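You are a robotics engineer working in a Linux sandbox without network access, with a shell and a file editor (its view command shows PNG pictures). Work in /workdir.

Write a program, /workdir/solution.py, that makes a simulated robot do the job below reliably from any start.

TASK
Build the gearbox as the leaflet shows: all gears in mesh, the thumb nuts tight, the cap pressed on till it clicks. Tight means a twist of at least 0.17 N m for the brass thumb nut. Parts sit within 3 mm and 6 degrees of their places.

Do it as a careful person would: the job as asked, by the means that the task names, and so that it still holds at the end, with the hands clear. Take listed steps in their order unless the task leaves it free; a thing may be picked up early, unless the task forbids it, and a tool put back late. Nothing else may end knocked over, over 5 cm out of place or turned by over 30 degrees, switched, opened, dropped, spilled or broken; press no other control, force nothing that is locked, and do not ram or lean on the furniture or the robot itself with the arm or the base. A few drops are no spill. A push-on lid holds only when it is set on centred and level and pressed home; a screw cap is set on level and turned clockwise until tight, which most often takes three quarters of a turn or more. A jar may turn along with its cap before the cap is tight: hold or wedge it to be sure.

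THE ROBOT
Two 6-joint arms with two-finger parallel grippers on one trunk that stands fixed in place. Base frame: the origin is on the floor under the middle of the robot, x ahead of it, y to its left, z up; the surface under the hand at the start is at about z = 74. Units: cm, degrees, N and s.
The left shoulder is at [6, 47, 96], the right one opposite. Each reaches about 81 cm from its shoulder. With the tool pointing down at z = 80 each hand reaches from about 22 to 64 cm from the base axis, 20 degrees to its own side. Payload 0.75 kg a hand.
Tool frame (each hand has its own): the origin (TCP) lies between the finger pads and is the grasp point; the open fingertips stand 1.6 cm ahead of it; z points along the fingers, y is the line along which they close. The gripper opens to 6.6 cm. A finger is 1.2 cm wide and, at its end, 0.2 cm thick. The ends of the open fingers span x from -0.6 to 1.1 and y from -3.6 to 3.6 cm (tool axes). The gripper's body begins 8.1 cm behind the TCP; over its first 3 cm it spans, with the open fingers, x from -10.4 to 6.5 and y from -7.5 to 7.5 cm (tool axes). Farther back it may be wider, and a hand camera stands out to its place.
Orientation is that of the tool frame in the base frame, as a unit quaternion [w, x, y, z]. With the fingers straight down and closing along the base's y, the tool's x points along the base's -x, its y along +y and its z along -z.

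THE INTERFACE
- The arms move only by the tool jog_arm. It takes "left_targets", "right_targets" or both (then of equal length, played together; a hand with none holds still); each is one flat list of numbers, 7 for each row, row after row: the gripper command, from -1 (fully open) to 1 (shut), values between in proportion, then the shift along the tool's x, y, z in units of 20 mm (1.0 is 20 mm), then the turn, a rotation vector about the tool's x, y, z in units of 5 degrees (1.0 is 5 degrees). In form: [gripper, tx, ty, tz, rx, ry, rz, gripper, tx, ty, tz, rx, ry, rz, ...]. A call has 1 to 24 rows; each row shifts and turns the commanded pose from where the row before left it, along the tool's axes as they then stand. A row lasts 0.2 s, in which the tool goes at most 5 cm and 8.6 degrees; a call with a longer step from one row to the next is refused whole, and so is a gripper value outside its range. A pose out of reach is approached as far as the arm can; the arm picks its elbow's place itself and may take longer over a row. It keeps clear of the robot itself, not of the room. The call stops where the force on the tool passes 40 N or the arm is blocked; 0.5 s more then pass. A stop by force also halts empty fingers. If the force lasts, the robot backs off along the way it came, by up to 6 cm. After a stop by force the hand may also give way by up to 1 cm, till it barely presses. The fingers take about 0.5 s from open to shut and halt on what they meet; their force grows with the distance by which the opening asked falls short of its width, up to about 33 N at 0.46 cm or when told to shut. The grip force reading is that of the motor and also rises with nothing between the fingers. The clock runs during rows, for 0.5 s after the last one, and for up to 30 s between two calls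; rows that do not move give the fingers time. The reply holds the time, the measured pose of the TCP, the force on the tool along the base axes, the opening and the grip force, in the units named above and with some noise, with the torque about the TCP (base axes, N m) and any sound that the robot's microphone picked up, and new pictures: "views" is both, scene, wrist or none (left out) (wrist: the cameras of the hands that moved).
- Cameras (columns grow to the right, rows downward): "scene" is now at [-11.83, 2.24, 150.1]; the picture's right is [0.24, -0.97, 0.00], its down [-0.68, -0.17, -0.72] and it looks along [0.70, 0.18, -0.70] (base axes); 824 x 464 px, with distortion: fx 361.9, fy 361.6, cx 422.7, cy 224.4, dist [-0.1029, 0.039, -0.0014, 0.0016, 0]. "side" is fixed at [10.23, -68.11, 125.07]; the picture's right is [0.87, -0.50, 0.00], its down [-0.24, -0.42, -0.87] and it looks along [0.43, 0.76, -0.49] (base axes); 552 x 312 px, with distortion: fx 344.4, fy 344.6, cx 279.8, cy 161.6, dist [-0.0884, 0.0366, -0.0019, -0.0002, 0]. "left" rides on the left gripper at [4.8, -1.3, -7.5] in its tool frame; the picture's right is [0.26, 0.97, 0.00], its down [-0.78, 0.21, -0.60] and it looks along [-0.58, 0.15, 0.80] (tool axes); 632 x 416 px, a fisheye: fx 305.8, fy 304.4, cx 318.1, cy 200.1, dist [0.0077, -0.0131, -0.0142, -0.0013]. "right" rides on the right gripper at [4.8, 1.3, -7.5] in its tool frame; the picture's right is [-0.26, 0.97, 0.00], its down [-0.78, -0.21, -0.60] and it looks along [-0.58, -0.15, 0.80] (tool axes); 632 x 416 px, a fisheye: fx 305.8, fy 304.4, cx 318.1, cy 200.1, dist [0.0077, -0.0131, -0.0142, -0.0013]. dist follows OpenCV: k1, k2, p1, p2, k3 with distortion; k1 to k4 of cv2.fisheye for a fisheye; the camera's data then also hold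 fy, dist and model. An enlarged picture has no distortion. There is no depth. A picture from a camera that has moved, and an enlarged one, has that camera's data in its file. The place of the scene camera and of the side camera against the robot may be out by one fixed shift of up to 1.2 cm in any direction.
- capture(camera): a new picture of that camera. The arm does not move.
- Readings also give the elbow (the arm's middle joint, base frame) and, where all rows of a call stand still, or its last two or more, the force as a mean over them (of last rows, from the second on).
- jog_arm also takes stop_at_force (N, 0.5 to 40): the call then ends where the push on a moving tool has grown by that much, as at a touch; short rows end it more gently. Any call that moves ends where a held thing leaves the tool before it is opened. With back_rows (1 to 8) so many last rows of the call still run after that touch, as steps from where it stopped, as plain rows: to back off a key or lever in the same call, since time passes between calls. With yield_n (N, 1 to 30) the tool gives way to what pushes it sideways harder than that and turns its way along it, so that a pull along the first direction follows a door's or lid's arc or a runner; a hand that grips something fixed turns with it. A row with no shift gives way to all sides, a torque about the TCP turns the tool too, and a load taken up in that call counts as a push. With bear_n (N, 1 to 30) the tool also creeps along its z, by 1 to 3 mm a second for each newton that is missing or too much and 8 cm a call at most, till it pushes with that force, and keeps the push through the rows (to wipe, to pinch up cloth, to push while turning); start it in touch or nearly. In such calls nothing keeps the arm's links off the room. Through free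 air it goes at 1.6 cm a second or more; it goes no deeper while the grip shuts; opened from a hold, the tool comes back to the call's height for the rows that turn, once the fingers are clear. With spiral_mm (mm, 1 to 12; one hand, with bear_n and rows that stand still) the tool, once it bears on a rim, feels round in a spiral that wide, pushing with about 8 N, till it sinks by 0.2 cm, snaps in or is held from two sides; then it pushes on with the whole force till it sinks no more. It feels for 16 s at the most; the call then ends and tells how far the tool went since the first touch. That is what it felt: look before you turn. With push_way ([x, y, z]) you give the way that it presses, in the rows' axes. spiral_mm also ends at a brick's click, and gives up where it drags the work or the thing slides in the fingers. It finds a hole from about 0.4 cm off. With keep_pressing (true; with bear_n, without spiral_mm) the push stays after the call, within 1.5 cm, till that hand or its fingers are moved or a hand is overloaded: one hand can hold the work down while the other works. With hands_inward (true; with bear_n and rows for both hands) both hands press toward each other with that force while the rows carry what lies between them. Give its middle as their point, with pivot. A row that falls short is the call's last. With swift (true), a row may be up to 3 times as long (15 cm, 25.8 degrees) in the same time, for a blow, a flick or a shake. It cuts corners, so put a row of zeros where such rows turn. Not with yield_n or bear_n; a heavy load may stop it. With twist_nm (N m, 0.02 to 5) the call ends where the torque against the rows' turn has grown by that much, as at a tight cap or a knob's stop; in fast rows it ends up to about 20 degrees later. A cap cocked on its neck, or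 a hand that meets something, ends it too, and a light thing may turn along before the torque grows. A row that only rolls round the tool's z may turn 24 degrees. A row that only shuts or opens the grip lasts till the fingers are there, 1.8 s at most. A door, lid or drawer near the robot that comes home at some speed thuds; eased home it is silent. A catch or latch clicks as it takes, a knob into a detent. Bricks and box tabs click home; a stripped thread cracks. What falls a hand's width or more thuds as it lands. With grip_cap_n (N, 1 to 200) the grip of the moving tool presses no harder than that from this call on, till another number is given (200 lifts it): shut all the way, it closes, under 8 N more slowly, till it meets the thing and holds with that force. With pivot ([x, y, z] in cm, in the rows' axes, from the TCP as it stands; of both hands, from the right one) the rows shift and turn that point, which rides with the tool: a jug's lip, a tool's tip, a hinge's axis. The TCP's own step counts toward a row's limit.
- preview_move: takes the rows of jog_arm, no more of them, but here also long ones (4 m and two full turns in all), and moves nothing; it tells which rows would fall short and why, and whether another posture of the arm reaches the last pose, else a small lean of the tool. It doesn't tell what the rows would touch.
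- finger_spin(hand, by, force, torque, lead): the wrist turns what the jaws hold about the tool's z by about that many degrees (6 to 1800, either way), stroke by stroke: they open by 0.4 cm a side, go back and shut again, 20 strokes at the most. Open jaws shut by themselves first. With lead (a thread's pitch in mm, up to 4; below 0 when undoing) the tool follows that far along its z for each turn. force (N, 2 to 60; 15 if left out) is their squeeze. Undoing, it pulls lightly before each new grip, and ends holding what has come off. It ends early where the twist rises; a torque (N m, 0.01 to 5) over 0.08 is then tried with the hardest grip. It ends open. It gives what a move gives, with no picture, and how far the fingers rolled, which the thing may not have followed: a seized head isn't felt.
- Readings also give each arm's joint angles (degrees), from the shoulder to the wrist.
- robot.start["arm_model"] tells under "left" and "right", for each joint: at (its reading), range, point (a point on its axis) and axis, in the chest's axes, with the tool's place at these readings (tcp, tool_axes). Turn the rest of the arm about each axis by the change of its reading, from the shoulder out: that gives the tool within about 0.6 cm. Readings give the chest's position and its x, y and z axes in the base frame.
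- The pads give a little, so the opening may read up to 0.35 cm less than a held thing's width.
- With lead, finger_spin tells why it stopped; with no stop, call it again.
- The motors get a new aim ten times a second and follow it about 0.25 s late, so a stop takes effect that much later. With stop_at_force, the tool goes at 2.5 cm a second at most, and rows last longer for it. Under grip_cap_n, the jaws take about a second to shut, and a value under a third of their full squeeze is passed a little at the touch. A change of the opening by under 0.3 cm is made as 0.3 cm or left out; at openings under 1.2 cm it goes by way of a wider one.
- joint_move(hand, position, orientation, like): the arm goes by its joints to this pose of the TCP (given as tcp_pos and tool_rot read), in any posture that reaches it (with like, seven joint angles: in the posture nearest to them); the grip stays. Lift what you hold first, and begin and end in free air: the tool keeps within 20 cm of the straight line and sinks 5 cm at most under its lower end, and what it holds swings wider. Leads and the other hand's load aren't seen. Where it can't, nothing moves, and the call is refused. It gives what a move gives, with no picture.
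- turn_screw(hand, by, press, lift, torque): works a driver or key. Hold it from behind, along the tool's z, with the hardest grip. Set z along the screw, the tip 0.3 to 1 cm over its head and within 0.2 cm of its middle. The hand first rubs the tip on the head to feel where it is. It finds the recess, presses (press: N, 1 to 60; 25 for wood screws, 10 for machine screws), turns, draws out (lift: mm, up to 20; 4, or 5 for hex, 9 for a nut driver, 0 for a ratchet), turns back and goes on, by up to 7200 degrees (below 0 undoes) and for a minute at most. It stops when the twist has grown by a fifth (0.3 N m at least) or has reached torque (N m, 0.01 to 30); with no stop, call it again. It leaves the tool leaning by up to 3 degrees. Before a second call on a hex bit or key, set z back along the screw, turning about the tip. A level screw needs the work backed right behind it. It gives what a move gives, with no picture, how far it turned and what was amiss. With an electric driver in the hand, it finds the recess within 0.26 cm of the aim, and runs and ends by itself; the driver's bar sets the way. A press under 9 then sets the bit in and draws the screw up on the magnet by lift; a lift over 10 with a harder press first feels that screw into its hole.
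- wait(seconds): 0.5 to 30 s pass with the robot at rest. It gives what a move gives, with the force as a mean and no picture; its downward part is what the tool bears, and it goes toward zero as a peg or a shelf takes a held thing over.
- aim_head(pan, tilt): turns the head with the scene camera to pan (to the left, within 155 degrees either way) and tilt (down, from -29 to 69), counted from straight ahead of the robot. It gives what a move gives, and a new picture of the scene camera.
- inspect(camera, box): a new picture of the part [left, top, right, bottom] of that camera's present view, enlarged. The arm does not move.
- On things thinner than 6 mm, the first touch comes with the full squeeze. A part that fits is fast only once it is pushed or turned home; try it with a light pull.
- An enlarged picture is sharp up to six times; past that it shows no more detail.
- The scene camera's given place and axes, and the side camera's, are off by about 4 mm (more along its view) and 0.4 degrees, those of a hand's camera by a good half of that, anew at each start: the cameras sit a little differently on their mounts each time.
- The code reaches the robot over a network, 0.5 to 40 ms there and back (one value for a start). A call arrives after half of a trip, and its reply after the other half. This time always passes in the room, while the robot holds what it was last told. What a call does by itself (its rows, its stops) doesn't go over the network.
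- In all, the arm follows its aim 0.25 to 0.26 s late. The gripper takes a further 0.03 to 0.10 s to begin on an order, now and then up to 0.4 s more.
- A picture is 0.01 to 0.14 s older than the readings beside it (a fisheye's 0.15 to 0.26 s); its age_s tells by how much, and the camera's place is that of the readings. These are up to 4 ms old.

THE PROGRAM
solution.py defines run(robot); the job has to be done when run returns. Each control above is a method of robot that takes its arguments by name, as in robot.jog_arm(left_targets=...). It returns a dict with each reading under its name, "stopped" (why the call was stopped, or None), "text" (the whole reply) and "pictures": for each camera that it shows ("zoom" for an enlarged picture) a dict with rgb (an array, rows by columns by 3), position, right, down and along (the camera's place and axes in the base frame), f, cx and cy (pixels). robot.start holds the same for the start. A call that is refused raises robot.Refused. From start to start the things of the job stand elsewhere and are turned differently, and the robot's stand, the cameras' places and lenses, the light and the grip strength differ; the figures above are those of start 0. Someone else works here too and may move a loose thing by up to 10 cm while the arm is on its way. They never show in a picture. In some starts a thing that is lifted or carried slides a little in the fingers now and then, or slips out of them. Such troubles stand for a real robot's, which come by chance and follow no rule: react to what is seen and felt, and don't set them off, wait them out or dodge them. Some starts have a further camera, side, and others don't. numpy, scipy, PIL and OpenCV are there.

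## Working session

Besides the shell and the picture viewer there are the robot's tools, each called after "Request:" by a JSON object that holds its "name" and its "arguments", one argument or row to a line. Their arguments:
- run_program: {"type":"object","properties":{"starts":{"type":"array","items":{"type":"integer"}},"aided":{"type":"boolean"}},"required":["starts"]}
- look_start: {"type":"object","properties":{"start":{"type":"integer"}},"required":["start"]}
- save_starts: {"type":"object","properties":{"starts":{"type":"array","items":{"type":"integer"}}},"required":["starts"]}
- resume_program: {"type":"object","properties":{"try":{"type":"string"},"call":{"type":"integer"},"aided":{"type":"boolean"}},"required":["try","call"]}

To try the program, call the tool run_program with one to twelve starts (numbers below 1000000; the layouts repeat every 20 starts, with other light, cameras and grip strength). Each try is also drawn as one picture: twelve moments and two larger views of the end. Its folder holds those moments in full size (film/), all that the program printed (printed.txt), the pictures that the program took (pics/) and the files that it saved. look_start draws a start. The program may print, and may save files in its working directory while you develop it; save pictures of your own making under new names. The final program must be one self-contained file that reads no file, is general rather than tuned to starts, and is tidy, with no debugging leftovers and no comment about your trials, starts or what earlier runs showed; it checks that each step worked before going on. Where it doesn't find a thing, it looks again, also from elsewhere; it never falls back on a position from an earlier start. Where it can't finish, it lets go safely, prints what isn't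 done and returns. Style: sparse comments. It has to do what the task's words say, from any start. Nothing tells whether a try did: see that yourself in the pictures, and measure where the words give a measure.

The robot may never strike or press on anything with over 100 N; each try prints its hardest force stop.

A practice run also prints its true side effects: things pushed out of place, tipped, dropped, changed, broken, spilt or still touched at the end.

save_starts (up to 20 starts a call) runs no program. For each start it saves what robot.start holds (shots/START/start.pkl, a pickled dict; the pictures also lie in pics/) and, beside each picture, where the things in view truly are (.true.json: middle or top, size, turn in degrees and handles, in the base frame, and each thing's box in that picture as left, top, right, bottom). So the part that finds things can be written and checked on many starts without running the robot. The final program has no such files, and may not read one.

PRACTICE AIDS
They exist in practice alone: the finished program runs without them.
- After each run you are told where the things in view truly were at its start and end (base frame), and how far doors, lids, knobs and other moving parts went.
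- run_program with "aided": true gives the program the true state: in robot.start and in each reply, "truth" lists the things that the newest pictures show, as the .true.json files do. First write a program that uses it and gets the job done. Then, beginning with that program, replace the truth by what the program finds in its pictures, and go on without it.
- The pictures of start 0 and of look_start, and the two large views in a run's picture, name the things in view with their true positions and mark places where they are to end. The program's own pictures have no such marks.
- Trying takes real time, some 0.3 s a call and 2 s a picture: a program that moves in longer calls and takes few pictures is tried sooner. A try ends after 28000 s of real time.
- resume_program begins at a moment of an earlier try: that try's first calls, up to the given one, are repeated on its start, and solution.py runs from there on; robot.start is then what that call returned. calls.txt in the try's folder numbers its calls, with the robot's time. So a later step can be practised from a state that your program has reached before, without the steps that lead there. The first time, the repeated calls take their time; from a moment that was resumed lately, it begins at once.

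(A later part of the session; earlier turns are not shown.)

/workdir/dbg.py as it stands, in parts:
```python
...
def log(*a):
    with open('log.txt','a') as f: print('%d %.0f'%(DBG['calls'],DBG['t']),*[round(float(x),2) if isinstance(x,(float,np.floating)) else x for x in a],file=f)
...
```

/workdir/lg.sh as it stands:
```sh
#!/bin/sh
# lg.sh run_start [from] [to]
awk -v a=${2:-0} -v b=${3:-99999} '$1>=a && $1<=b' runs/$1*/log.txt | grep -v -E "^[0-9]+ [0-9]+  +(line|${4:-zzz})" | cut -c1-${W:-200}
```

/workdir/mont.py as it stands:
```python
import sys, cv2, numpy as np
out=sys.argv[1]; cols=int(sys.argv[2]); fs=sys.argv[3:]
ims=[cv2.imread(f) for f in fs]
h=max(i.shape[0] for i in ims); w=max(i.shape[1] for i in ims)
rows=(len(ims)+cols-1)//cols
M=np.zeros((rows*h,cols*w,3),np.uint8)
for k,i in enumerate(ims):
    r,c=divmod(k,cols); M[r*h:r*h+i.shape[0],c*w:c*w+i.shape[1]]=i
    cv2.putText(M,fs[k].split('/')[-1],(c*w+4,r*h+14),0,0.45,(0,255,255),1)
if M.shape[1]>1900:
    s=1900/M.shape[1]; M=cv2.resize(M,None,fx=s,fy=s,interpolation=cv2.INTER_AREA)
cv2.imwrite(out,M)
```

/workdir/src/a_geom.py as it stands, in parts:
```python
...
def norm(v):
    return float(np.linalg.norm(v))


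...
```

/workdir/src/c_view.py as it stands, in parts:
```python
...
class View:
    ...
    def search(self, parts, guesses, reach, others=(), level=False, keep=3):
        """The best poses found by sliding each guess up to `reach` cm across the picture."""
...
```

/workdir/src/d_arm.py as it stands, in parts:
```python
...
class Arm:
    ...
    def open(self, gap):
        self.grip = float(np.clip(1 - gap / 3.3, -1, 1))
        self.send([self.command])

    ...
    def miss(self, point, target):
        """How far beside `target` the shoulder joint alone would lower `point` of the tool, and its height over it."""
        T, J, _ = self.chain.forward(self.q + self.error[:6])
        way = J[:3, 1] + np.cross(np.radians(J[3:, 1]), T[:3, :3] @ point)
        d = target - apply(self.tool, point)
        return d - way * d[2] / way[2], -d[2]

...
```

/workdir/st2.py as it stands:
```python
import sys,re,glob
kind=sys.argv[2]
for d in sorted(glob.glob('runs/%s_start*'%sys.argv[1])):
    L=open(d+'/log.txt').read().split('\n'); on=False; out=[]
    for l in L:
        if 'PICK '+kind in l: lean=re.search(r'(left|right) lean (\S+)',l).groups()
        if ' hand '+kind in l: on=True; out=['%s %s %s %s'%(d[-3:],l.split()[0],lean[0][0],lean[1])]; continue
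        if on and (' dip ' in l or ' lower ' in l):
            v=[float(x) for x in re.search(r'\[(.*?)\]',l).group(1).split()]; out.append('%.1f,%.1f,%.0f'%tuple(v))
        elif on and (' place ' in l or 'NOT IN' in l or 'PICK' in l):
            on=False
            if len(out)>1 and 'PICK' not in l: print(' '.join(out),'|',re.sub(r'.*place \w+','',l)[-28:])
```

View /workdir/v/a.png

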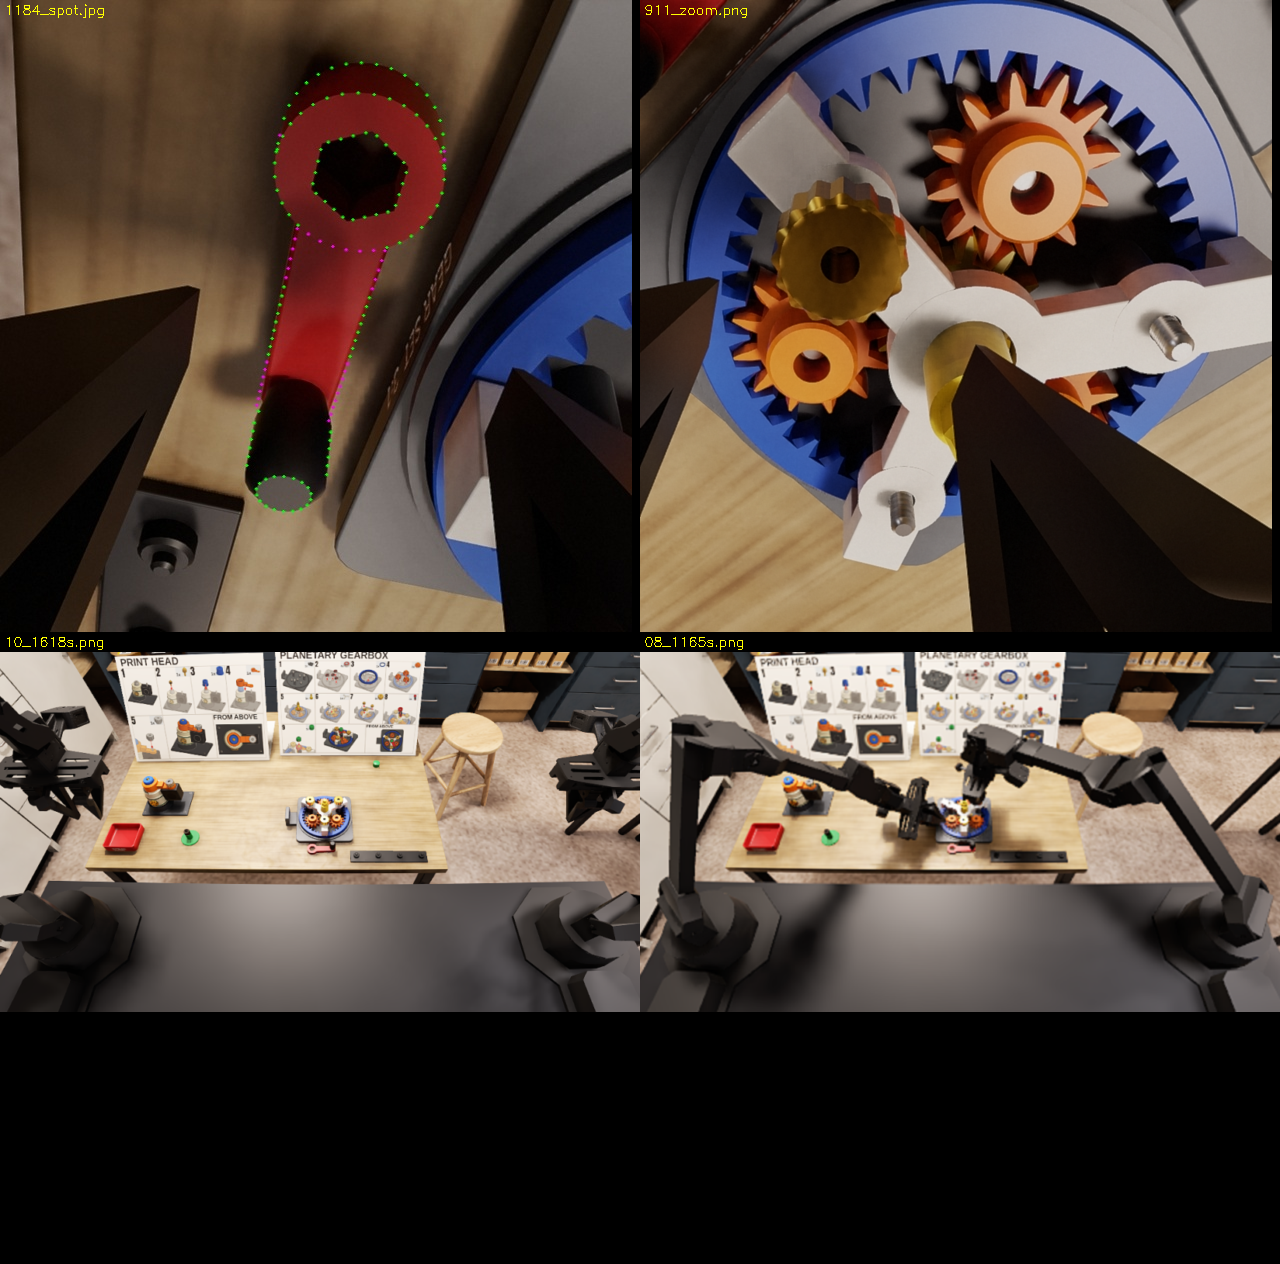

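```bash
cd /workdir && ./lg.sh 040_start155 975 1012 "travel" | grep -v -E "TRUE (skate|plan)" | cut -c1-170; echo; ./lg.sh 040_start158 645 800 "travel" | grep -v -E "TRUE (skate|plan)" | cut -c1-150
```

```text
976 1160  spot nut 0.6 [ 0.16 -0.04  0.01 -0.04  0.01 -0.  ]
982 1165  dip [1.08 2.35 0.52]
983 1166  gap 2.25 [0.76 2.08 0.14]
987 1172  hand nut 0.65 2.25 [ 0.02 -0.03  0.   -0.44  0.18 -1.55]
989 1172  base 0.61 [-0.06 -0.02  0.1 ]
999 1182  dip [ 2.61 -2.23 -0.36]
1000 1183    lower 0.0 [ 2.57 -2.23  5.52] [-3.7, -6.6, 6.7]
1001 1184    lower 3.0 [ 3.24 -1.14  5.65] [-5.7, -9.2, 6.9]
1002 1185    lower 6.0 [ 3.66 -1.11  5.02] [7.4, 11.4, 13.5]
1003 1186    lower 9.0 [ 3.84 -1.56  3.81] [6.2, 12.8, 15.2]
1004 1187    lower 9.0 [ 3.72 -2.1   1.93] [7.7, 12.8, 14.4]
1005 1188    lower 9.0 [ 3.81 -2.07  1.85] [0.1, 0.0, 15.3]
1010 1192  base 0.63 [-0.02  0.   -0.05]
1010 1192  measure nut 0.26 [-0.01 -0.02  0.85  2.63 -3.63  0.02]
1010 1192   TRUE brass thumb nut [36.9, -5.6, 79.5] 47.0 tilt 0 [78.7, 80.3]
1010 1192   TRUE brass thumb nut [39.3, 1.6, 77.2] 153.0 tilt 180 [76.4, 78.0]
1010 1192  place nut [-3.64  2.1   4.7 ] 0.0
1010 1192 SETBACK the nut is not on its seat

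645 658    lower 0.0 [ 0.91 -3.    8.04] [3.8, -6.8, 12.0]
645 658  NOT IN
649 661  hand sun 0.62 1.75 [ -0.28   0.06  -0.11  -3.72  -6.08 -18.  ]
651 663  base 0.6 [0.01 0.04 0.03]
651 663  measure planet 0.74 [ 0.02 -0.   -0.    0.35  0.03  3.41]
651 663  measure planet 0.68 [ 0.03 -0.01 -0.    0.33  0.54 -1.6 ]
651 663  measure planet 0.52 [ 0.01  0.01  0.   -0.02  0.09  4.49]
661 672  dip [ 0.51 -0.4   5.37]
662 673    jiggle 4 [1.14 1.14 5.35]
663 674    jiggle -8 [-0.15 -0.21  5.03]
664 674    jiggle 12 [0.67 0.06 3.99]
665 675    jiggle -16 [-1.64 -2.79  3.65]
666 676    jiggle 8 [-1.22 -3.75  3.35]
666 676  NOT IN
670 678  hand sun 0.6 1.75 [ -0.95  -0.04  -0.49   0.57 -16.    -1.59]
672 680  base 0.59 [ 0.04  0.   -0.11]
672 680  measure planet 0.79 [ 0.   -0.02 -0.01  0.09 -0.22 -0.71]
672 680  measure planet 0.66 [ 0.01  0.01 -0.   -0.15 -0.    2.13]
672 680  measure planet 0.72 [-0.01 -0.01  0.    0.19 -0.46 -1.13]
672 680 SETBACK the sun has turned in the fingers
678 688  hand sun 0.63 1.75 [-0.   -0.   -0.01  0.04 -0.02  0.01]
679 690    lower 0.0 [-0.54 -2.09 16.4 ] [0.8, -3.1, 4.2]
680 690    lower 0.0 [-0.83 -1.03 11.32] [1.5, -2.7, 4.1]
681 691    lower 0.0 [-0.78 -0.5   5.85] [0.1, -1.1, 3.4]
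682 692    lower 0.0 [ 0.46 -1.88  1.44] [-1.8, 1.4, 7.7]
683 693    lower 0.0 [ 0.91 -2.57  1.07] [5.1, -8.5, 11.0]
684 694    lower 3.0 [ 1.08 -2.74  1.03] [5.0, -9.5, 14.7]
685 695    lower 6.0 [ 1.27 -3.14  0.86] [7.1, -13.0, 14.9]
697 704  find_base 0.71 0.71 [-0.18 -0.04  0.    0.01 -0.    0.09] [-0.18 -0.04  0.    0.01 -0.    0.16]
697 704 survey [('cover', [53.0, -20.1]), ('sun', [27.9, 8.9]), ('crank', [43.2, 15.1]), ('cap', [35.0, 14.0]), ('nut', [39.7, -18.7]), ('nut', [49.3,
697 704 plan sun 0.3
697 704 PICK sun [27.93  8.92 74.19] cost 0.3 left lean 14.0 stretch 38.74 51.89
700 714  spot sun 0.72 [ 0.14 -0.09  0.01 -0.13 -0.04  0.02]
709 721  dip [1.39 0.23 0.05]
710 722  gap 1.75 [ 1.13 -0.07 -0.67]
714 726  hand sun 0.66 1.75 [-0.   -0.04  0.    0.56 -0.22 -0.24]
716 727  base 0.67 [-0.02  0.   -0.01]
716 727  measure planet 0.72 [ 0.    0.   -0.01  0.03 -0.06 -0.01]
716 727  measure planet 0.7 [ 0.01  0.01 -0.   -0.05 -0.04  0.04]
716 727  measure planet 0.69 [-0.    0.01 -0.   -0.25  0.05 -0.16]
727 736  dip [-0.25 -2.13  6.11]
728 737    jiggle 4 [ 0.32 -1.7   5.1 ]
729 738    jiggle -8 [-0.39 -2.4   4.02]
730 738    jiggle 12 [ 1.12 -0.91  2.63]
731 739    jiggle -16 [-1.58 -3.59  2.14]
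732 740    jiggle 8 [-1.06 -3.96  2.25]
732 740  NOT IN
736 742  hand sun 0.65 1.75 [ -1.07   0.04  -0.5   -0.91 -16.88  -5.85]
738 744  base 0.64 [ 0.01 -0.01  0.03]
738 744  measure planet 0.79 [ 0.   -0.01 -0.   -0.09 -0.02  0.03]
738 744  measure planet 0.71 [ 0.01 -0.    0.   -0.02 -0.08  1.  ]
738 744  measure planet 0.67 [ 0.01 -0.01  0.    0.19 -0.09  1.41]
746 752  dip [ 1.4  -0.71  5.87]
747 753    jiggle 4 [1.64 0.77 5.56]
748 754    jiggle -8 [ 1.56 -0.3   3.89]
749 755    jiggle 12 [-0.43  1.7  -4.58]
750 756    lower 0.0 [-0.01  1.08  4.88] [-17.9, 21.9, 8.2]
751 756    lower 3.0 [-0.06  0.93  4.95] [-11.7, 14.0, 8.2]
752 757    lower 6.0 [-0.03  0.75  4.83] [-11.7, 15.1, 12.0]
752 757  NOT IN
756 760  hand sun 0.51 1.75 [ -0.68   0.02  -0.58  -0.25 -14.03  -1.05]
758 762  base 0.62 [ 0.13 -0.11 -0.13]
758 762  measure planet 0.83 [-0.03 -0.01 -0.   -0.22  0.36 12.94]
758 762  measure planet 0.54 [ -0.01   0.04  -0.    -1.32   0.16 -12.25]
758 762  measure planet 0.64 [ 0.02 -0.01  0.    0.2   0.04  7.08]
758 762 SETBACK the sun has turned in the fingers
764 770  hand sun 0.7 1.75 [ 0.01  0.   -0.03 -0.94 -0.    2.66]
776 778  find_base 0.67 0.68 [-0.28  0.06  0.    0.    0.    0.2 ] [-0.28  0.06  0.    0.    0.    0.2 ]
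776 778 survey [('cover', [53.0, -20.2]), ('crank', [43.8, 15.0]), ('cap', [35.0, 14.0]), ('nut', [39.7, -18.7]), ('nut', [49.3, -9.7]), ('nut', [37.5
783 785  find_base 0.68 0.68 [-0.28  0.06  0.    0.    0.    0.2 ] [-0.28  0.06  0.    0.    0.    0.2 ]
783 785 survey [('cover', [53.0, -20.2]), ('crank', [43.8, 15.0]), ('cap', [35.0, 14.0]), ('nut', [39.7, -18.7]), ('nut', [49.3, -9.7]), ('nut', [37.5
790 791  find_base 0.67 0.67 [-0.47  0.07 -0.    0.    0.02  0.3 ] [-0.47  0.07 -0.    0.    0.02  0.29]
790 791 survey [('cover', [52.8, -20.1]), ('crank', [43.5, 15.0]), ('cap', [34.8, 14.0]), ('nut', [49.1, -9.7]), ('nut', [39.5, -18.7]), ('nut', [37.4
797 798  find_base 0.66 0.66 [-0.09  0.2   0.01  0.   -0.03  0.21] [-0.09  0.2   0.01  0.   -0.03  0.21]
797 798 survey [('cover', [53.3, -20.1]), ('crank', [44.0, 15.2]), ('cap', [35.2, 14.2]), ('nut', [39.9, -18.6]), ('nut', [49.5, -9.6]), ('nut', [37.7
797 798 SETBACK no sun is to be seen
```

```bash
cd /workdir && awk '$1>=989 && $1<=999' runs/040_start155/log.txt | cut -c1-80; grep PICK runs/040_start155/log.txt | tail -1; echo; ./lg.sh 040_start158 612 645 "travel" | grep -v -E "TRUE (skate)" | cut -c1-150; echo;  ./lg.sh 040_start158 762 776 zzz | cut -c1-120; grep -c jiggle runs/040*/log.txt | tr '\n' ' '; python mont.py v/a.png 3 runs/040_start158/s/0649_hand.jpg runs/040_start158/s/0670_hand.jpg runs/040_start158/s/0716_base.jpg runs/040_start158/s/0714_hand.jpg runs/040_start158/s/0764_hand.jpg runs/040_start158/s/0716_mplanet.jpg
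```

```text
989 1172  base 0.61 [-0.06 -0.02  0.1 ]
990 1175    line [-1.11  6.14] 8.2
991 1176    line [-2.6   0.77] 7.9
992 1177    line [ 0.14 -0.9 ] 8.2
993 1178    line [ 0.33 -1.12] 8.2
994 1178    line [ 0.44 -0.96] 7.6
995 1179    line [ 0.49 -0.84] 7.4
996 1180    line [ 0.45 -0.9 ] 7.3
997 1181    line [ 0.24 -0.28] 6.7
999 1182  dip [ 2.61 -2.23 -0.36]
973 1154 PICK nut [ 48.01 -38.19  74.1 ] cost 0.35 right lean 14.0 stretch 37.82 52.76

615 630  dip [-1.01 -0.47 -1.74]
616 631    lower 0.0 [-0.07 -0.43  1.18] [-1.6, 2.7, 4.0]
617 632    lower 0.0 [-0.26 -0.47 -0.19] [-12.0, 13.2, 6.3]
622 635  base 0.65 [ 0.09 -0.07 -0.17]
622 635  measure planet 0.7 [-0.02 -0.    0.06  0.2  -0.07  0.37]
622 635   TRUE planet gear [44.4, 0.4, 76.5] 105.0 tilt 1 [75.3, 77.6]
622 635   TRUE planet gear [38.2, 0.4, 76.6] 164.0 tilt 1 [75.4, 77.7]
622 635   TRUE planet gear [41.3, 5.8, 76.5] 104.0 tilt 2 [75.2, 77.8]
622 635  place planet [ 3.1  -1.81  1.36] 0.21
622 635 plan sun 0.31
622 635 PICK sun [38.75 21.98 74.3 ] cost 0.31 left lean 14.0 stretch 36.15 51.77
625 640  spot sun 0.75 [ 0.1  -0.04 -0.13 -0.16 -0.05  0.16]
627 642  dip [ 1.72 -0.01  1.38]
628 643  gap 1.75 [ 1.48 -0.03  0.96]
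632 648  hand sun 0.7 1.75 [-0.03 -0.01  0.03  0.52 -0.12  0.12]
634 648  base 0.62 [ 0.01 -0.07 -0.08]
634 648  measure planet 0.72 [-0.02  0.04 -0.01  0.   -0.36  0.53]
634 648  measure planet 0.69 [-0.02  0.02 -0.01 -0.17 -0.11  0.14]
634 648  measure planet 0.57 [-0.   -0.   -0.   -0.03 -0.05  0.44]
639 654  dip [ 1.68 -2.06  2.1 ]
640 654    jiggle 4 [ 1.59 -1.26  1.51]
641 655    jiggle -8 [ 1.1  -1.77  0.74]
642 656    jiggle 12 [ 0.76 -1.87  0.15]
643 656    jiggle -16 [ 0.29 -2.66 -0.55]
644 657    jiggle 8 [ 0.18 -2.32 -0.88]
645 658    lower 0.0 [ 0.91 -3.    8.04] [3.8, -6.8, 12.0]
645 658  NOT IN

764 770  hand sun 0.7 1.75 [ 0.01  0.   -0.03 -0.94 -0.    2.66]
767 773  travel left [ 20.  40. 105.] level 84.4
776 778  find_base 0.67 0.68 [-0.28  0.06  0.    0.    0.    0.2 ] [-0.28  0.06  0.    0.    0.    0.2 ]
776 778 survey [('cover', [53.0, -20.2]), ('crank', [43.8, 15.0]), ('cap', [35.0, 14.0]), ('nut', [39.7, -18.7]), ('nut'
runs/040_start139/log.txt:11 runs/040_start140/log.txt:13 runs/040_start141/log.txt:19 runs/040_start142/log.txt:39 runs/040_start143/log.txt:1 runs/040_start144/log.txt:10 runs/040_start145/log.txt:2 runs/040_start153/log.txt:22 runs/040_start155/log.txt:10 runs/040_start156/log.txt:13 runs/040_start157/log.txt:23 runs/040_start158/log.txt:18 
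```

View /workdir/v/a.png

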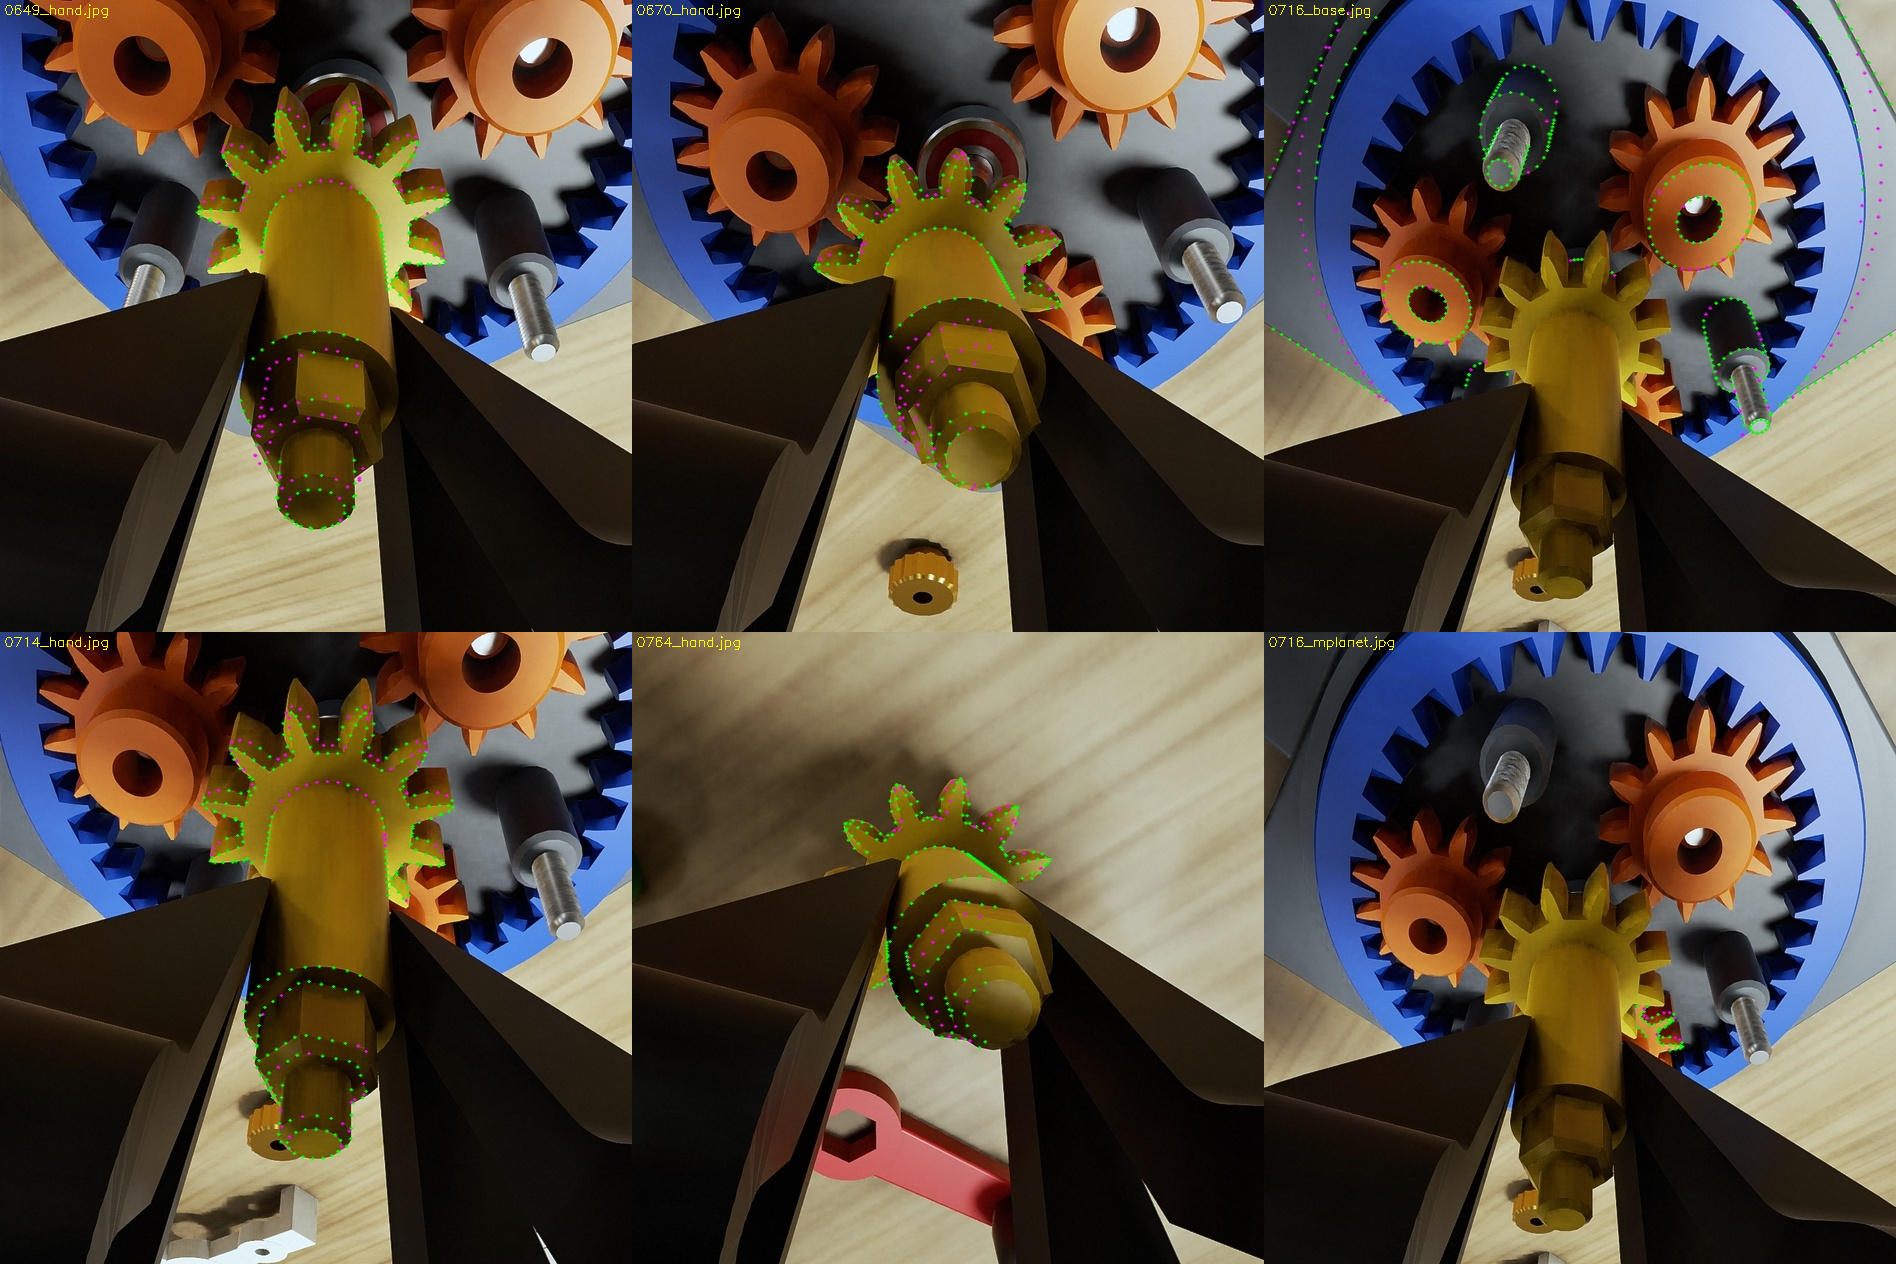

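```bash
cd /workdir && sed -i "s/' dip ' in l or ' lower ' in l/' dip ' in l or ' lower ' in l or 'jiggle' in l/; s/out.append('%.1f,%.1f,%.0f'%tuple(v))/out.append(('j' if 'jiggle' in l else '')+'%.1f,%.1f,%.0f'%tuple(v))/" st2.py && python st2.py 040 sun | cut -c1-170; python st2.py 040 planet | cut -c1-150; grep -h " hand sun\| hand planet" runs/040*/log.txt | awk '{s=$0; sub(/.*\[/,"",s); sub(/\].*/,"",s); split(s,a," "); if (a[5]>4||a[5]<-4||a[3]<-0.25) print}' | cut -c1-100
```

```text
139 670 l 14.0 1.8,-2.3,2 j2.4,-2.1,2 j2.1,-2.7,2 j2.6,-2.1,2 j2.0,-2.7,2 j2.7,-2.0,1 | 687 708  NOT IN
139 691 l 14.0 -0.4,-2.0,6 j0.0,-2.1,6 j0.1,-3.9,6 j1.0,-2.2,4 j-0.8,-4.3,5 j-0.6,-4.3,5 | 706 723  NOT IN
139 746 l 14.0 -0.7,-0.0,-1 j-0.7,0.2,-2 -0.0,-0.0,2 0.6,-0.5,0 |  [0.   0.   1.42] 1.38
140 543 l 0.0 1.1,-1.2,3 j1.3,-1.3,3 j0.5,-0.9,3 j1.2,-0.2,-1 j0.6,-0.1,-2 0.2,0.8,1 0.6,0.2,1 0.6,0.3,0 |  [-0.   -0.01  1.41] 0.81
141 568 l 14.0 1.4,-1.8,3 j1.7,-1.7,2 j0.9,-0.1,1 j2.8,-1.4,1 j-0.8,1.4,-10 |  [ 0.01 -0.    1.35] 0.94
142 752 l 14.0 1.0,-2.8,3 j1.6,-2.3,3 j1.3,-2.8,2 j1.9,-1.3,2 j1.4,-2.9,2 j2.0,-2.3,2 | 768 747  NOT IN
142 772 l 14.0 -0.1,-0.2,-3 0.0,-0.2,1 0.7,-0.7,1 |  [ 0.   -0.    1.46] 0.98
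143 539 l 7.0 -0.2,0.1,-4 -0.5,0.2,1 -0.4,0.2,0 |  [-0.02 -0.02  1.38] 0.56
144 614 l 14.0 1.6,-2.8,3 j2.3,-2.3,2 j1.5,-3.0,3 j1.6,-2.1,2 j1.1,-3.2,2 j1.7,-2.3,1 | 625 644  NOT IN
144 629 l 14.0 -0.6,0.3,-2 -0.3,-0.8,3 0.4,-0.9,0 |  [-0.01 -0.01  1.43] 2.14
145 489 l 14.0 -0.1,-0.8,-2 0.5,-0.9,3 0.7,-0.6,1 |  [-0.   0.   1.4] 0.66
153 635 l 14.0 1.5,-2.8,3 j1.8,-2.7,3 j1.4,-3.6,2 j2.6,-3.7,2 j0.6,-4.4,2 j2.1,-3.7,1 | 646 655  NOT IN
153 650 l 14.0 -0.8,1.2,-2 -0.8,0.4,1 -0.8,0.2,0 |  [-0.01 -0.    1.39] 0.08
155 627 l 14.0 1.3,-1.3,2 j2.2,-1.8,2 j0.8,-1.7,2 j2.9,-1.1,2 j0.8,-2.2,1 j2.2,-2.0,1 | 643 674  NOT IN
155 647 l 14.0 2.0,-2.4,3 j2.7,-2.0,3 j2.2,-2.4,2 j3.3,-1.9,3 j1.6,-3.5,2 j2.8,-3.3,2 | 664 691  NOT IN
155 668 l 14.0 -0.1,0.1,-3 -0.4,0.2,2 -0.4,0.0,0 |  [ 0.02 -0.01  1.41] 0.17
156 620 l 14.0 1.5,-2.8,5 j2.4,-2.6,5 j1.1,-3.4,4 j3.7,-2.6,4 j1.3,-3.3,4 j2.5,-3.3,4 | 634 645  NOT IN
156 638 l 14.0 -0.4,0.5,-4 -0.2,0.3,3 -0.1,0.2,3 -0.1,-0.1,3 0.2,-0.1,2 |  [-0.01 -0.01  1.54] 1.02
157 655 l 7.0 0.6,-1.6,2 j0.8,-0.9,2 j-0.0,-0.6,-1 j1.1,-0.5,-2 0.5,-1.6,3 0.7,-1.7,1 |  [ 0.01 -0.    1.37] 0.78
158 632 l 14.0 1.7,-2.1,2 j1.6,-1.3,2 j1.1,-1.8,1 j0.8,-1.9,0 j0.3,-2.7,-1 j0.2,-2.3,-1 0.9,-3.0,8 | 645 658  NOT IN
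158 649 l 14.0 0.5,-0.4,5 j1.1,1.1,5 j-0.1,-0.2,5 j0.7,0.1,4 j-1.6,-2.8,4 j-1.2,-3.8,3 | 666 676  NOT IN
158 714 l 14.0 -0.2,-2.1,6 j0.3,-1.7,5 j-0.4,-2.4,4 j1.1,-0.9,3 j-1.6,-3.6,2 j-1.1,-4.0,2 | 732 740  NOT IN
158 736 l 14.0 1.4,-0.7,6 j1.6,0.8,6 j1.6,-0.3,4 j-0.4,1.7,-5 -0.0,1.1,5 -0.1,0.9,5 -0.0,0.8,5 | 752 757  NOT IN
139 574 r 7.0 -1.0,0.3,-2 -0.2,-0.3,3 -0.2,0.0,1 -0.2,0.1,1 -0.2,0.1,1 0.1,0.0,0 |  [ 3.12 -1.81  1.35] 0.99
139 604 l 7.0 -0.3,0.2,-3 -0.2,0.2,4 -0.4,0.2,1 -0.3,0.1,1 0.1,0.0,0 |  [-3.14 -1.81  1.39] 0.76
139 639 l 20.0 0.6,0.3,-2 0.1,0.1,4 0.3,-0.0,3 0.8,-0.5,3 0.6,-0.3,1 |  [0.01 3.6  1.47] 0.89
140 424 l 7.0 0.6,-1.4,2 j1.5,-2.2,2 j-0.6,-2.3,2 j0.4,-3.4,2 j-0.7,-4.0,1 j-0.1,-3.6,2 | 442 456  NOT IN
140 446 l 7.0 0.3,-0.0,2 j0.8,-0.3,2 j-1.1,2.1,-8 -0.9,1.7,-0 |  [ 3.11 -1.81  1.36] 0.54
140 478 l 7.0 0.3,-0.6,1 j1.0,-0.3,0 j-0.1,-0.0,-3 0.2,-0.8,3 0.9,-1.6,0 |  [0.01 3.59 1.4 ] 0.28
140 513 l 0.0 0.8,-1.1,-3 0.9,-0.9,6 0.9,-0.6,4 0.8,-0.6,1 0.7,-0.7,0 |  [-3.09 -1.79  1.36] 0.51
141 440 r 7.0 0.1,0.9,2 j-0.5,1.3,2 j1.2,1.3,1 j-0.3,1.7,1 j2.8,1.3,0 j0.7,1.0,1 1.1,1.5,10 1.0,1.5,9 1.2,1.5,9 | 458 479  NOT IN
141 462 r 7.0 0.2,0.4,2 j0.0,-0.2,-0 j0.8,-0.5,-1 j0.5,-0.8,-1 j1.4,-1.1,-1 j0.6,-1.1,-2 0.6,0.7,6 0.1,-0.8,1 0.2,-0.5,1 |  [-3.11 -1.79  1.38] 0.62
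141 502 r 0.0 0.7,1.1,2 j1.6,1.0,2 j-0.2,2.0,2 j2.9,0.8,2 j0.3,0.2,-3 0.5,-0.1,2 0.6,0.0,1 |  [ 3.11 -1.79  1.43] 1.23
141 540 r 7.0 0.7,1.0,1 j-0.1,0.7,-3 0.1,-0.1,2 -0.0,-0.2,1 |  [0.02 3.6  1.36] 0.59
142 482 l 7.0 -0.3,-0.1,-2 -0.7,0.3,3 -0.2,-0.4,1 |  [-3.09 -1.79  1.46] 0.95
142 514 l 14.0 1.5,-1.2,2 j1.6,-0.8,1 j1.4,0.6,-1 j1.4,-0.0,-1 j1.5,0.2,-2 j1.7,-0.1,-2 2.4,-1.1,8 2.8,-1.6,7 | 529 537  NOT IN
142 533 l 14.0 0.1,-0.2,2 j0.8,-0.4,2 j-0.1,-0.0,2 j1.2,-1.2,2 j-0.3,0.0,-2 -1.1,1.2,1 -0.5,0.3,0 |  [ 3.14 -1.81  1.42] 0.25
142 573 l 20.0 1.3,-0.9,2 j2.1,-0.1,2 j2.2,-1.1,2 j3.1,0.5,2 j3.9,-1.8,3 j3.0,-1.0,2 | 589 589  NOT IN
142 593 l 20.0 0.8,-1.2,2 j1.5,-0.9,1 j0.3,-1.8,0 j-0.7,-2.5,-1 j0.0,-1.9,-1 j-0.5,-2.1,-1 0.4,-3.4,7 | 608 604  NOT IN
142 612 l 20.0 0.2,-1.0,2 j0.8,-0.1,2 j0.2,-1.1,2 j0.8,-0.2,2 j0.5,-2.1,2 j0.4,-1.4,2 0.2,-2.6,9 -0.5,-2.6,9 -0.4,-2.6,9 -0.4,-2.7,8 | 632 622  NOT IN
142 677 l 20.0 0.3,-1.3,2 j1.1,-1.0,2 j0.4,-1.7,2 j2.0,0.3,1 j0.5,-1.8,2 j0.7,-0.8,1 0.8,-0.9,10 0.5,-1.7,9 -0.0,-2.0,8 -0.1,-2.0,8 | 697 687  NOT IN
142 701 l 20.0 1.3,-0.2,2 j1.6,-0.1,2 j2.3,-1.8,2 j1.7,-1.8,1 j1.4,-2.9,2 j1.0,-1.6,1 1.2,-2.1,10 1.2,-2.0,10 1.1,-2.0,10 | 718 703  NOT IN
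142 722 l 20.0 -1.1,0.9,-2 -0.6,0.5,2 -0.3,0.2,1 |  [-0.01  3.58  1.4 ] 1.36
143 447 l 0.0 1.0,1.3,-2 0.1,-0.2,4 -0.1,0.0,3 -0.1,-0.0,3 -0.1,0.1,3 0.3,-0.2,0 |  [-3.1  -1.79  1.35] 1.24
143 478 l 14.0 -0.2,0.6,-2 -0.1,0.4,3 0.2,0.3,2 0.8,-0.3,1 1.1,-0.1,1 |  [-0.01  3.61  1.48] 0.43
143 509 l 14.0 1.4,-1.7,1 j0.0,0.6,-7 0.3,0.4,1 0.7,-0.6,1 0.9,-0.7,0 |  [ 3.13 -1.81  1.38] 0.76
144 499 l 0.0 0.6,0.1,-2 -0.2,0.4,3 -0.1,0.2,3 -0.1,0.3,3 0.1,-0.1,1 |  [-3.13 -1.78  1.47] 1.51
144 535 r 7.0 -0.4,-0.3,-2 -0.3,0.2,2 0.3,1.0,1 0.5,1.0,0 |  [ 3.12 -1.81  1.35] 1.0
144 568 l 14.0 1.0,-1.4,2 j2.0,-1.4,2 j1.9,-3.0,2 j2.5,-1.4,2 j2.4,-4.5,2 j1.8,-2.1,2 | 583 606  NOT IN
144 587 l 14.0 -0.1,0.5,-2 0.2,-0.1,2 0.1,-0.3,1 |  [0.01 3.6  1.44] 0.55
145 389 l 0.0 -0.4,0.2,-4 -0.2,-0.3,3 -0.2,-0.5,1 |  [-3.12 -1.8   1.39] 0.46
145 422 l 14.0 -0.4,0.7,-4 -0.4,1.1,1 -0.1,0.7,-0 |  [-0.02  3.62  1.35] 0.36
145 451 l 20.0 0.3,-0.4,1 j0.7,1.0,-2 j0.4,0.3,-2 2.0,-1.6,7 1.7,-1.4,5 0.9,-1.2,3 1.3,-1.1,0 |  [ 3.12 -1.81  1.36] 0.34
153 469 l 7.0 1.2,-1.9,2 j1.1,-1.4,1 j1.0,-1.4,1 j1.2,-1.3,1 j0.5,-1.5,1 j0.8,-1.4,1 1.4,-2.4,8 | 486 509  NOT IN
153 490 l 7.0 -1.6,0.2,-2 -0.3,-0.5,2 -0.2,-0.3,0 |  [-3.15 -1.78  1.35] 0.99
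153 527 l 14.0 -0.8,1.0,-6 -0.8,0.2,-0 |  [0.02 3.58 1.4 ] 0.68
153 561 l 20.0 1.7,-2.6,2 j2.7,-3.2,3 j1.9,-3.4,2 j3.2,-2.9,3 j2.1,-2.6,1 j1.8,-1.7,-1 2.1,-2.2,8 | 578 595  NOT IN
153 582 l 20.0 1.7,-1.2,2 j2.4,-2.0,3 j1.0,-2.6,2 j3.4,-2.2,2 j1.1,-2.8,1 j2.7,-2.5,1 | 598 610  NOT IN
153 602 l 20.0 1.6,-1.7,2 j2.4,-2.1,2 j-0.7,0.5,-6 -0.4,-0.1,0 |  [ 3.11 -1.81  1.38] 0.48
155 515 l 0.0 0.7,0.1,-3 0.7,-0.1,6 0.6,-0.1,6 0.0,0.3,1 0.1,0.1,0 |  [-3.1  -1.79  1.35] 1.32
155 565 l 14.0 0.1,1.0,-3 1.2,-1.3,2 1.6,-1.8,0 |  [-0.02  3.61  1.35] 0.38
155 591 r 0.0 -0.4,-0.1,-3 -0.1,0.4,2 -0.1,0.5,1 0.1,0.4,1 0.2,0.5,1 |  [ 3.09 -1.8   1.42] 1.04
156 477 r 7.0 1.3,3.7,-1 j1.4,3.8,-1 j1.4,3.5,-1 j1.5,3.4,-1 j1.3,3.4,-1 j1.5,3.2,-1 | 493 512  NOT IN
156 497 r 7.0 -0.3,-0.3,-2 -0.0,0.2,3 0.5,0.5,1 |  [ 3.1  -1.79  1.36] 0.92
156 534 l 7.0 -0.6,0.6,-2 -0.5,-0.1,1 -0.3,-0.3,1 -0.1,-0.4,0 |  [-3.1  -1.8   1.37] 1.21
156 570 l 20.0 -0.4,-0.8,-0 j-0.5,-0.7,-2 j-0.9,-0.6,-2 j0.6,0.1,-2 0.1,0.1,1 0.4,-0.3,1 |  [0.01 3.58 1.53] 1.07
157 478 l 0.0 0.7,-1.2,2 j0.1,-1.8,1 j2.5,-1.7,1 j-0.2,-2.7,1 j4.2,-1.4,0 j2.4,-2.5,0 | 496 508  NOT IN
157 500 l 0.0 0.4,-0.7,2 j-0.1,-0.8,2 j1.9,-0.2,2 j0.5,0.8,-1 j0.1,0.2,-2 -0.0,0.6,1 0.1,0.4,1 0.2,0.5,1 |  [-3.11 -1.79  1.37] 1.22
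157 534 l 14.0 0.9,-2.7,3 j1.4,-3.4,2 j0.3,-3.2,2 j1.9,-3.9,2 j0.5,-3.1,2 j1.5,-3.5,2 | 553 558  NOT IN
157 557 l 14.0 0.8,-1.3,2 j0.6,-1.4,2 j0.2,-0.5,2 j1.1,-1.9,3 j0.4,-2.0,2 j0.6,-1.4,2 1.0,-1.9,8 1.8,-2.5,8 | 578 578  NOT IN
157 582 l 14.0 0.1,0.7,-4 -0.3,1.3,0 |  [ 3.11 -1.8   1.39] 0.22
157 613 r 7.0 0.0,0.1,0 j-0.7,-0.5,-4 -0.3,-0.3,1 -0.3,-0.2,1 0.0,-0.1,-0 |  [-0.    3.61  1.42] 0.75
158 547 l 7.0 -0.5,0.5,-6 -0.1,0.1,1 |  [-0.    3.6   1.47] 1.53
158 570 l 7.0 -0.1,-0.5,-2 -0.2,0.2,2 0.0,-0.2,1 0.2,-0.4,1 |  [-3.11 -1.82  1.48] 0.79
158 606 l 14.0 -1.0,-0.5,-2 -0.1,-0.4,1 -0.3,-0.5,-0 |  [ 3.1  -1.81  1.36] 0.21
710 725  hand sun 0.67 1.75 [ -1.02  -0.    -0.37  -0.21 -16.91  -8.61]
462 481  hand planet 0.56 2.07 [-0.19  0.02 -0.03 -0.95 -6.66 -2.26]
612 606  hand planet 0.54 2.1 [-0.15  0.01 -0.01 -0.75 -4.57 -2.03]
636 625  hand planet 0.52 2.1 [ -0.33   0.05  -0.01  -2.15 -10.64  -4.23]
701 689  hand planet 0.56 2.07 [-0.18  0.16 -0.04 -4.98 -5.1   0.59]
722 706  hand planet 0.53 2.07 [-0.26  0.   -0.01 -0.36 -7.67 -0.98]
500 511  hand planet 0.59 2.06 [ 0.21  0.08 -0.09 -2.43  6.17  0.87]
649 661  hand sun 0.62 1.75 [ -0.28   0.06  -0.11  -3.72  -6.08 -18.  ]
670 678  hand sun 0.6 1.75 [ -0.95  -0.04  -0.49   0.57 -16.    -1.59]
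736 742  hand sun 0.65 1.75 [ -1.07   0.04  -0.5   -0.91 -16.88  -5.85]
756 760  hand sun 0.51 1.75 [ -0.68   0.02  -0.58  -0.25 -14.03  -1.05]
```

```bash
cd /workdir && cat > st6.py <<'EOF'
import sys,re,glob,pickle,numpy as np,collections
np.set_printoptions(suppress=True,precision=2,linewidth=150)
R=collections.defaultdict(list)
for run,ent in (('039',dict(planet=11.5,sun=12)),('040',dict(planet=9,sun=9))):
  for d in sorted(glob.glob('runs/%s_start*'%run)):
    kind=None; side=None
    for l in open(d+'/log.txt'):
        vec=lambda: np.array([float(x) for x in re.search(r'\[(.*?)\]',l).group(1).split()])
        if ' travel ' in l: side=l.split()[3]; p=vec(); kind=None
        if ' hand ' in l and 'STOP' not in l and 'SETB' not in l and 'TRUE' not in l and 'END' not in l: kind=l.split()[3]
        if ' line ' in l: miss=vec(); over=float(l.split()[-1])
        if ' dip ' in l and kind:
            sh=np.array([6,47 if side=='left' else -47]); r=p[:2]-sh; dist=np.linalg.norm(r); r/=dist; t=np.array([-r[1],r[0]]); v=vec()
            slope=(96-77)/dist
            R[kind].append((run=='040',-miss@r,-miss@t,v[:2]@r-slope*v[2],v[:2]@t,v[2],over)); kind=None
for k,a in R.items():
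    a=np.array(a,float); free=a[:,5]<-0.9
    print(k,len(a),'free',free.sum(),'resid rad',np.mean((a[:,3]-a[:,1])[free]).round(2),np.std((a[:,3]-a[:,1])[free]).round(2),'tan',np.mean((a[:,4]-a[:,2])[free]).round(2),np.std((a[:,4]-a[:,2])[free]).round(2),'| blocked rad',np.mean((a[:,3]-a[:,1])[~free]).round(2),'line miss sd',a[:,1].std().round(2),a[:,2].std().round(2))
for k in('planet','sun'):
    a=np.array(R[k],float); a=a[a[:,0]==1]; free=a[:,5]<-0.9
    print(k,'free',np.sort(a[free,1]),'\n blocked',np.sort(a[~free,1]),'\n tan free',np.sort(np.abs(a[free,2])),'\n tan blocked',np.sort(np.abs(a[~free,2])))
EOF
python st6.py
```

```text
bearing 93 free 59 resid rad 0.31 0.61 tan -0.01 0.48 | blocked rad 0.51 line miss sd 0.35 0.43
ring 27 free 16 resid rad 0.04 0.53 tan 0.04 0.44 | blocked rad 0.14 line miss sd 0.27 0.34
planet 82 free 41 resid rad 0.46 0.71 tan 0.12 0.49 | blocked rad 0.48 line miss sd 0.37 0.39
sun 31 free 13 resid rad 0.69 0.6 tan 0.0 0.34 | blocked rad 0.94 line miss sd 0.33 0.36
cover 21 free 10 resid rad 0.51 0.74 tan 0.02 0.4 | blocked rad 0.24 line miss sd 0.36 0.45
nut 53 free 37 resid rad 0.32 0.62 tan -0.18 0.55 | blocked rad 0.25 line miss sd 0.32 0.41
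crank 15 free 10 resid rad 0.3 0.98 tan 0.46 0.85 | blocked rad 0.57 line miss sd 0.26 0.3
cap 15 free 10 resid rad 0.14 0.65 tan -0.29 0.54 | blocked rad 0.7 line miss sd 0.26 0.36
planet free [-0.55 -0.53 -0.47 -0.37 -0.37 -0.35 -0.26 -0.2  -0.13 -0.09 -0.04  0.02  0.05  0.09  0.09  0.14  0.33  0.35  0.35  0.52  0.54  0.56  0.64  0.67
  0.78] 
 blocked [-0.65 -0.45 -0.11 -0.1  -0.05 -0.01  0.01  0.03  0.07  0.09  0.1   0.11  0.12  0.16  0.16  0.18  0.23  0.24  0.26  0.28  0.31  0.35  0.38  0.44
  0.51  0.57  0.69] 
 tan free [0.07 0.1  0.11 0.15 0.16 0.17 0.17 0.19 0.2  0.2  0.24 0.28 0.28 0.32 0.33 0.33 0.34 0.38 0.44 0.45 0.56 0.63 0.66 0.68 0.88] 
 tan blocked [0.   0.01 0.02 0.03 0.04 0.05 0.06 0.12 0.14 0.18 0.23 0.28 0.29 0.32 0.37 0.38 0.42 0.44 0.45 0.5  0.51 0.57 0.63 0.64 0.68 0.69 0.69]
sun free [-0.61 -0.34 -0.26 -0.23 -0.13 -0.1   0.09  0.4 ] 
 blocked [-0.35 -0.2  -0.13 -0.13  0.01  0.02  0.14  0.14  0.21  0.26  0.44  0.5   0.52  0.56  0.74] 
 tan free [0.03 0.05 0.21 0.23 0.36 0.51 0.64 0.83] 
 tan blocked [0.   0.06 0.08 0.09 0.13 0.14 0.15 0.21 0.24 0.3  0.36 0.45 0.5  0.68 0.78]
```

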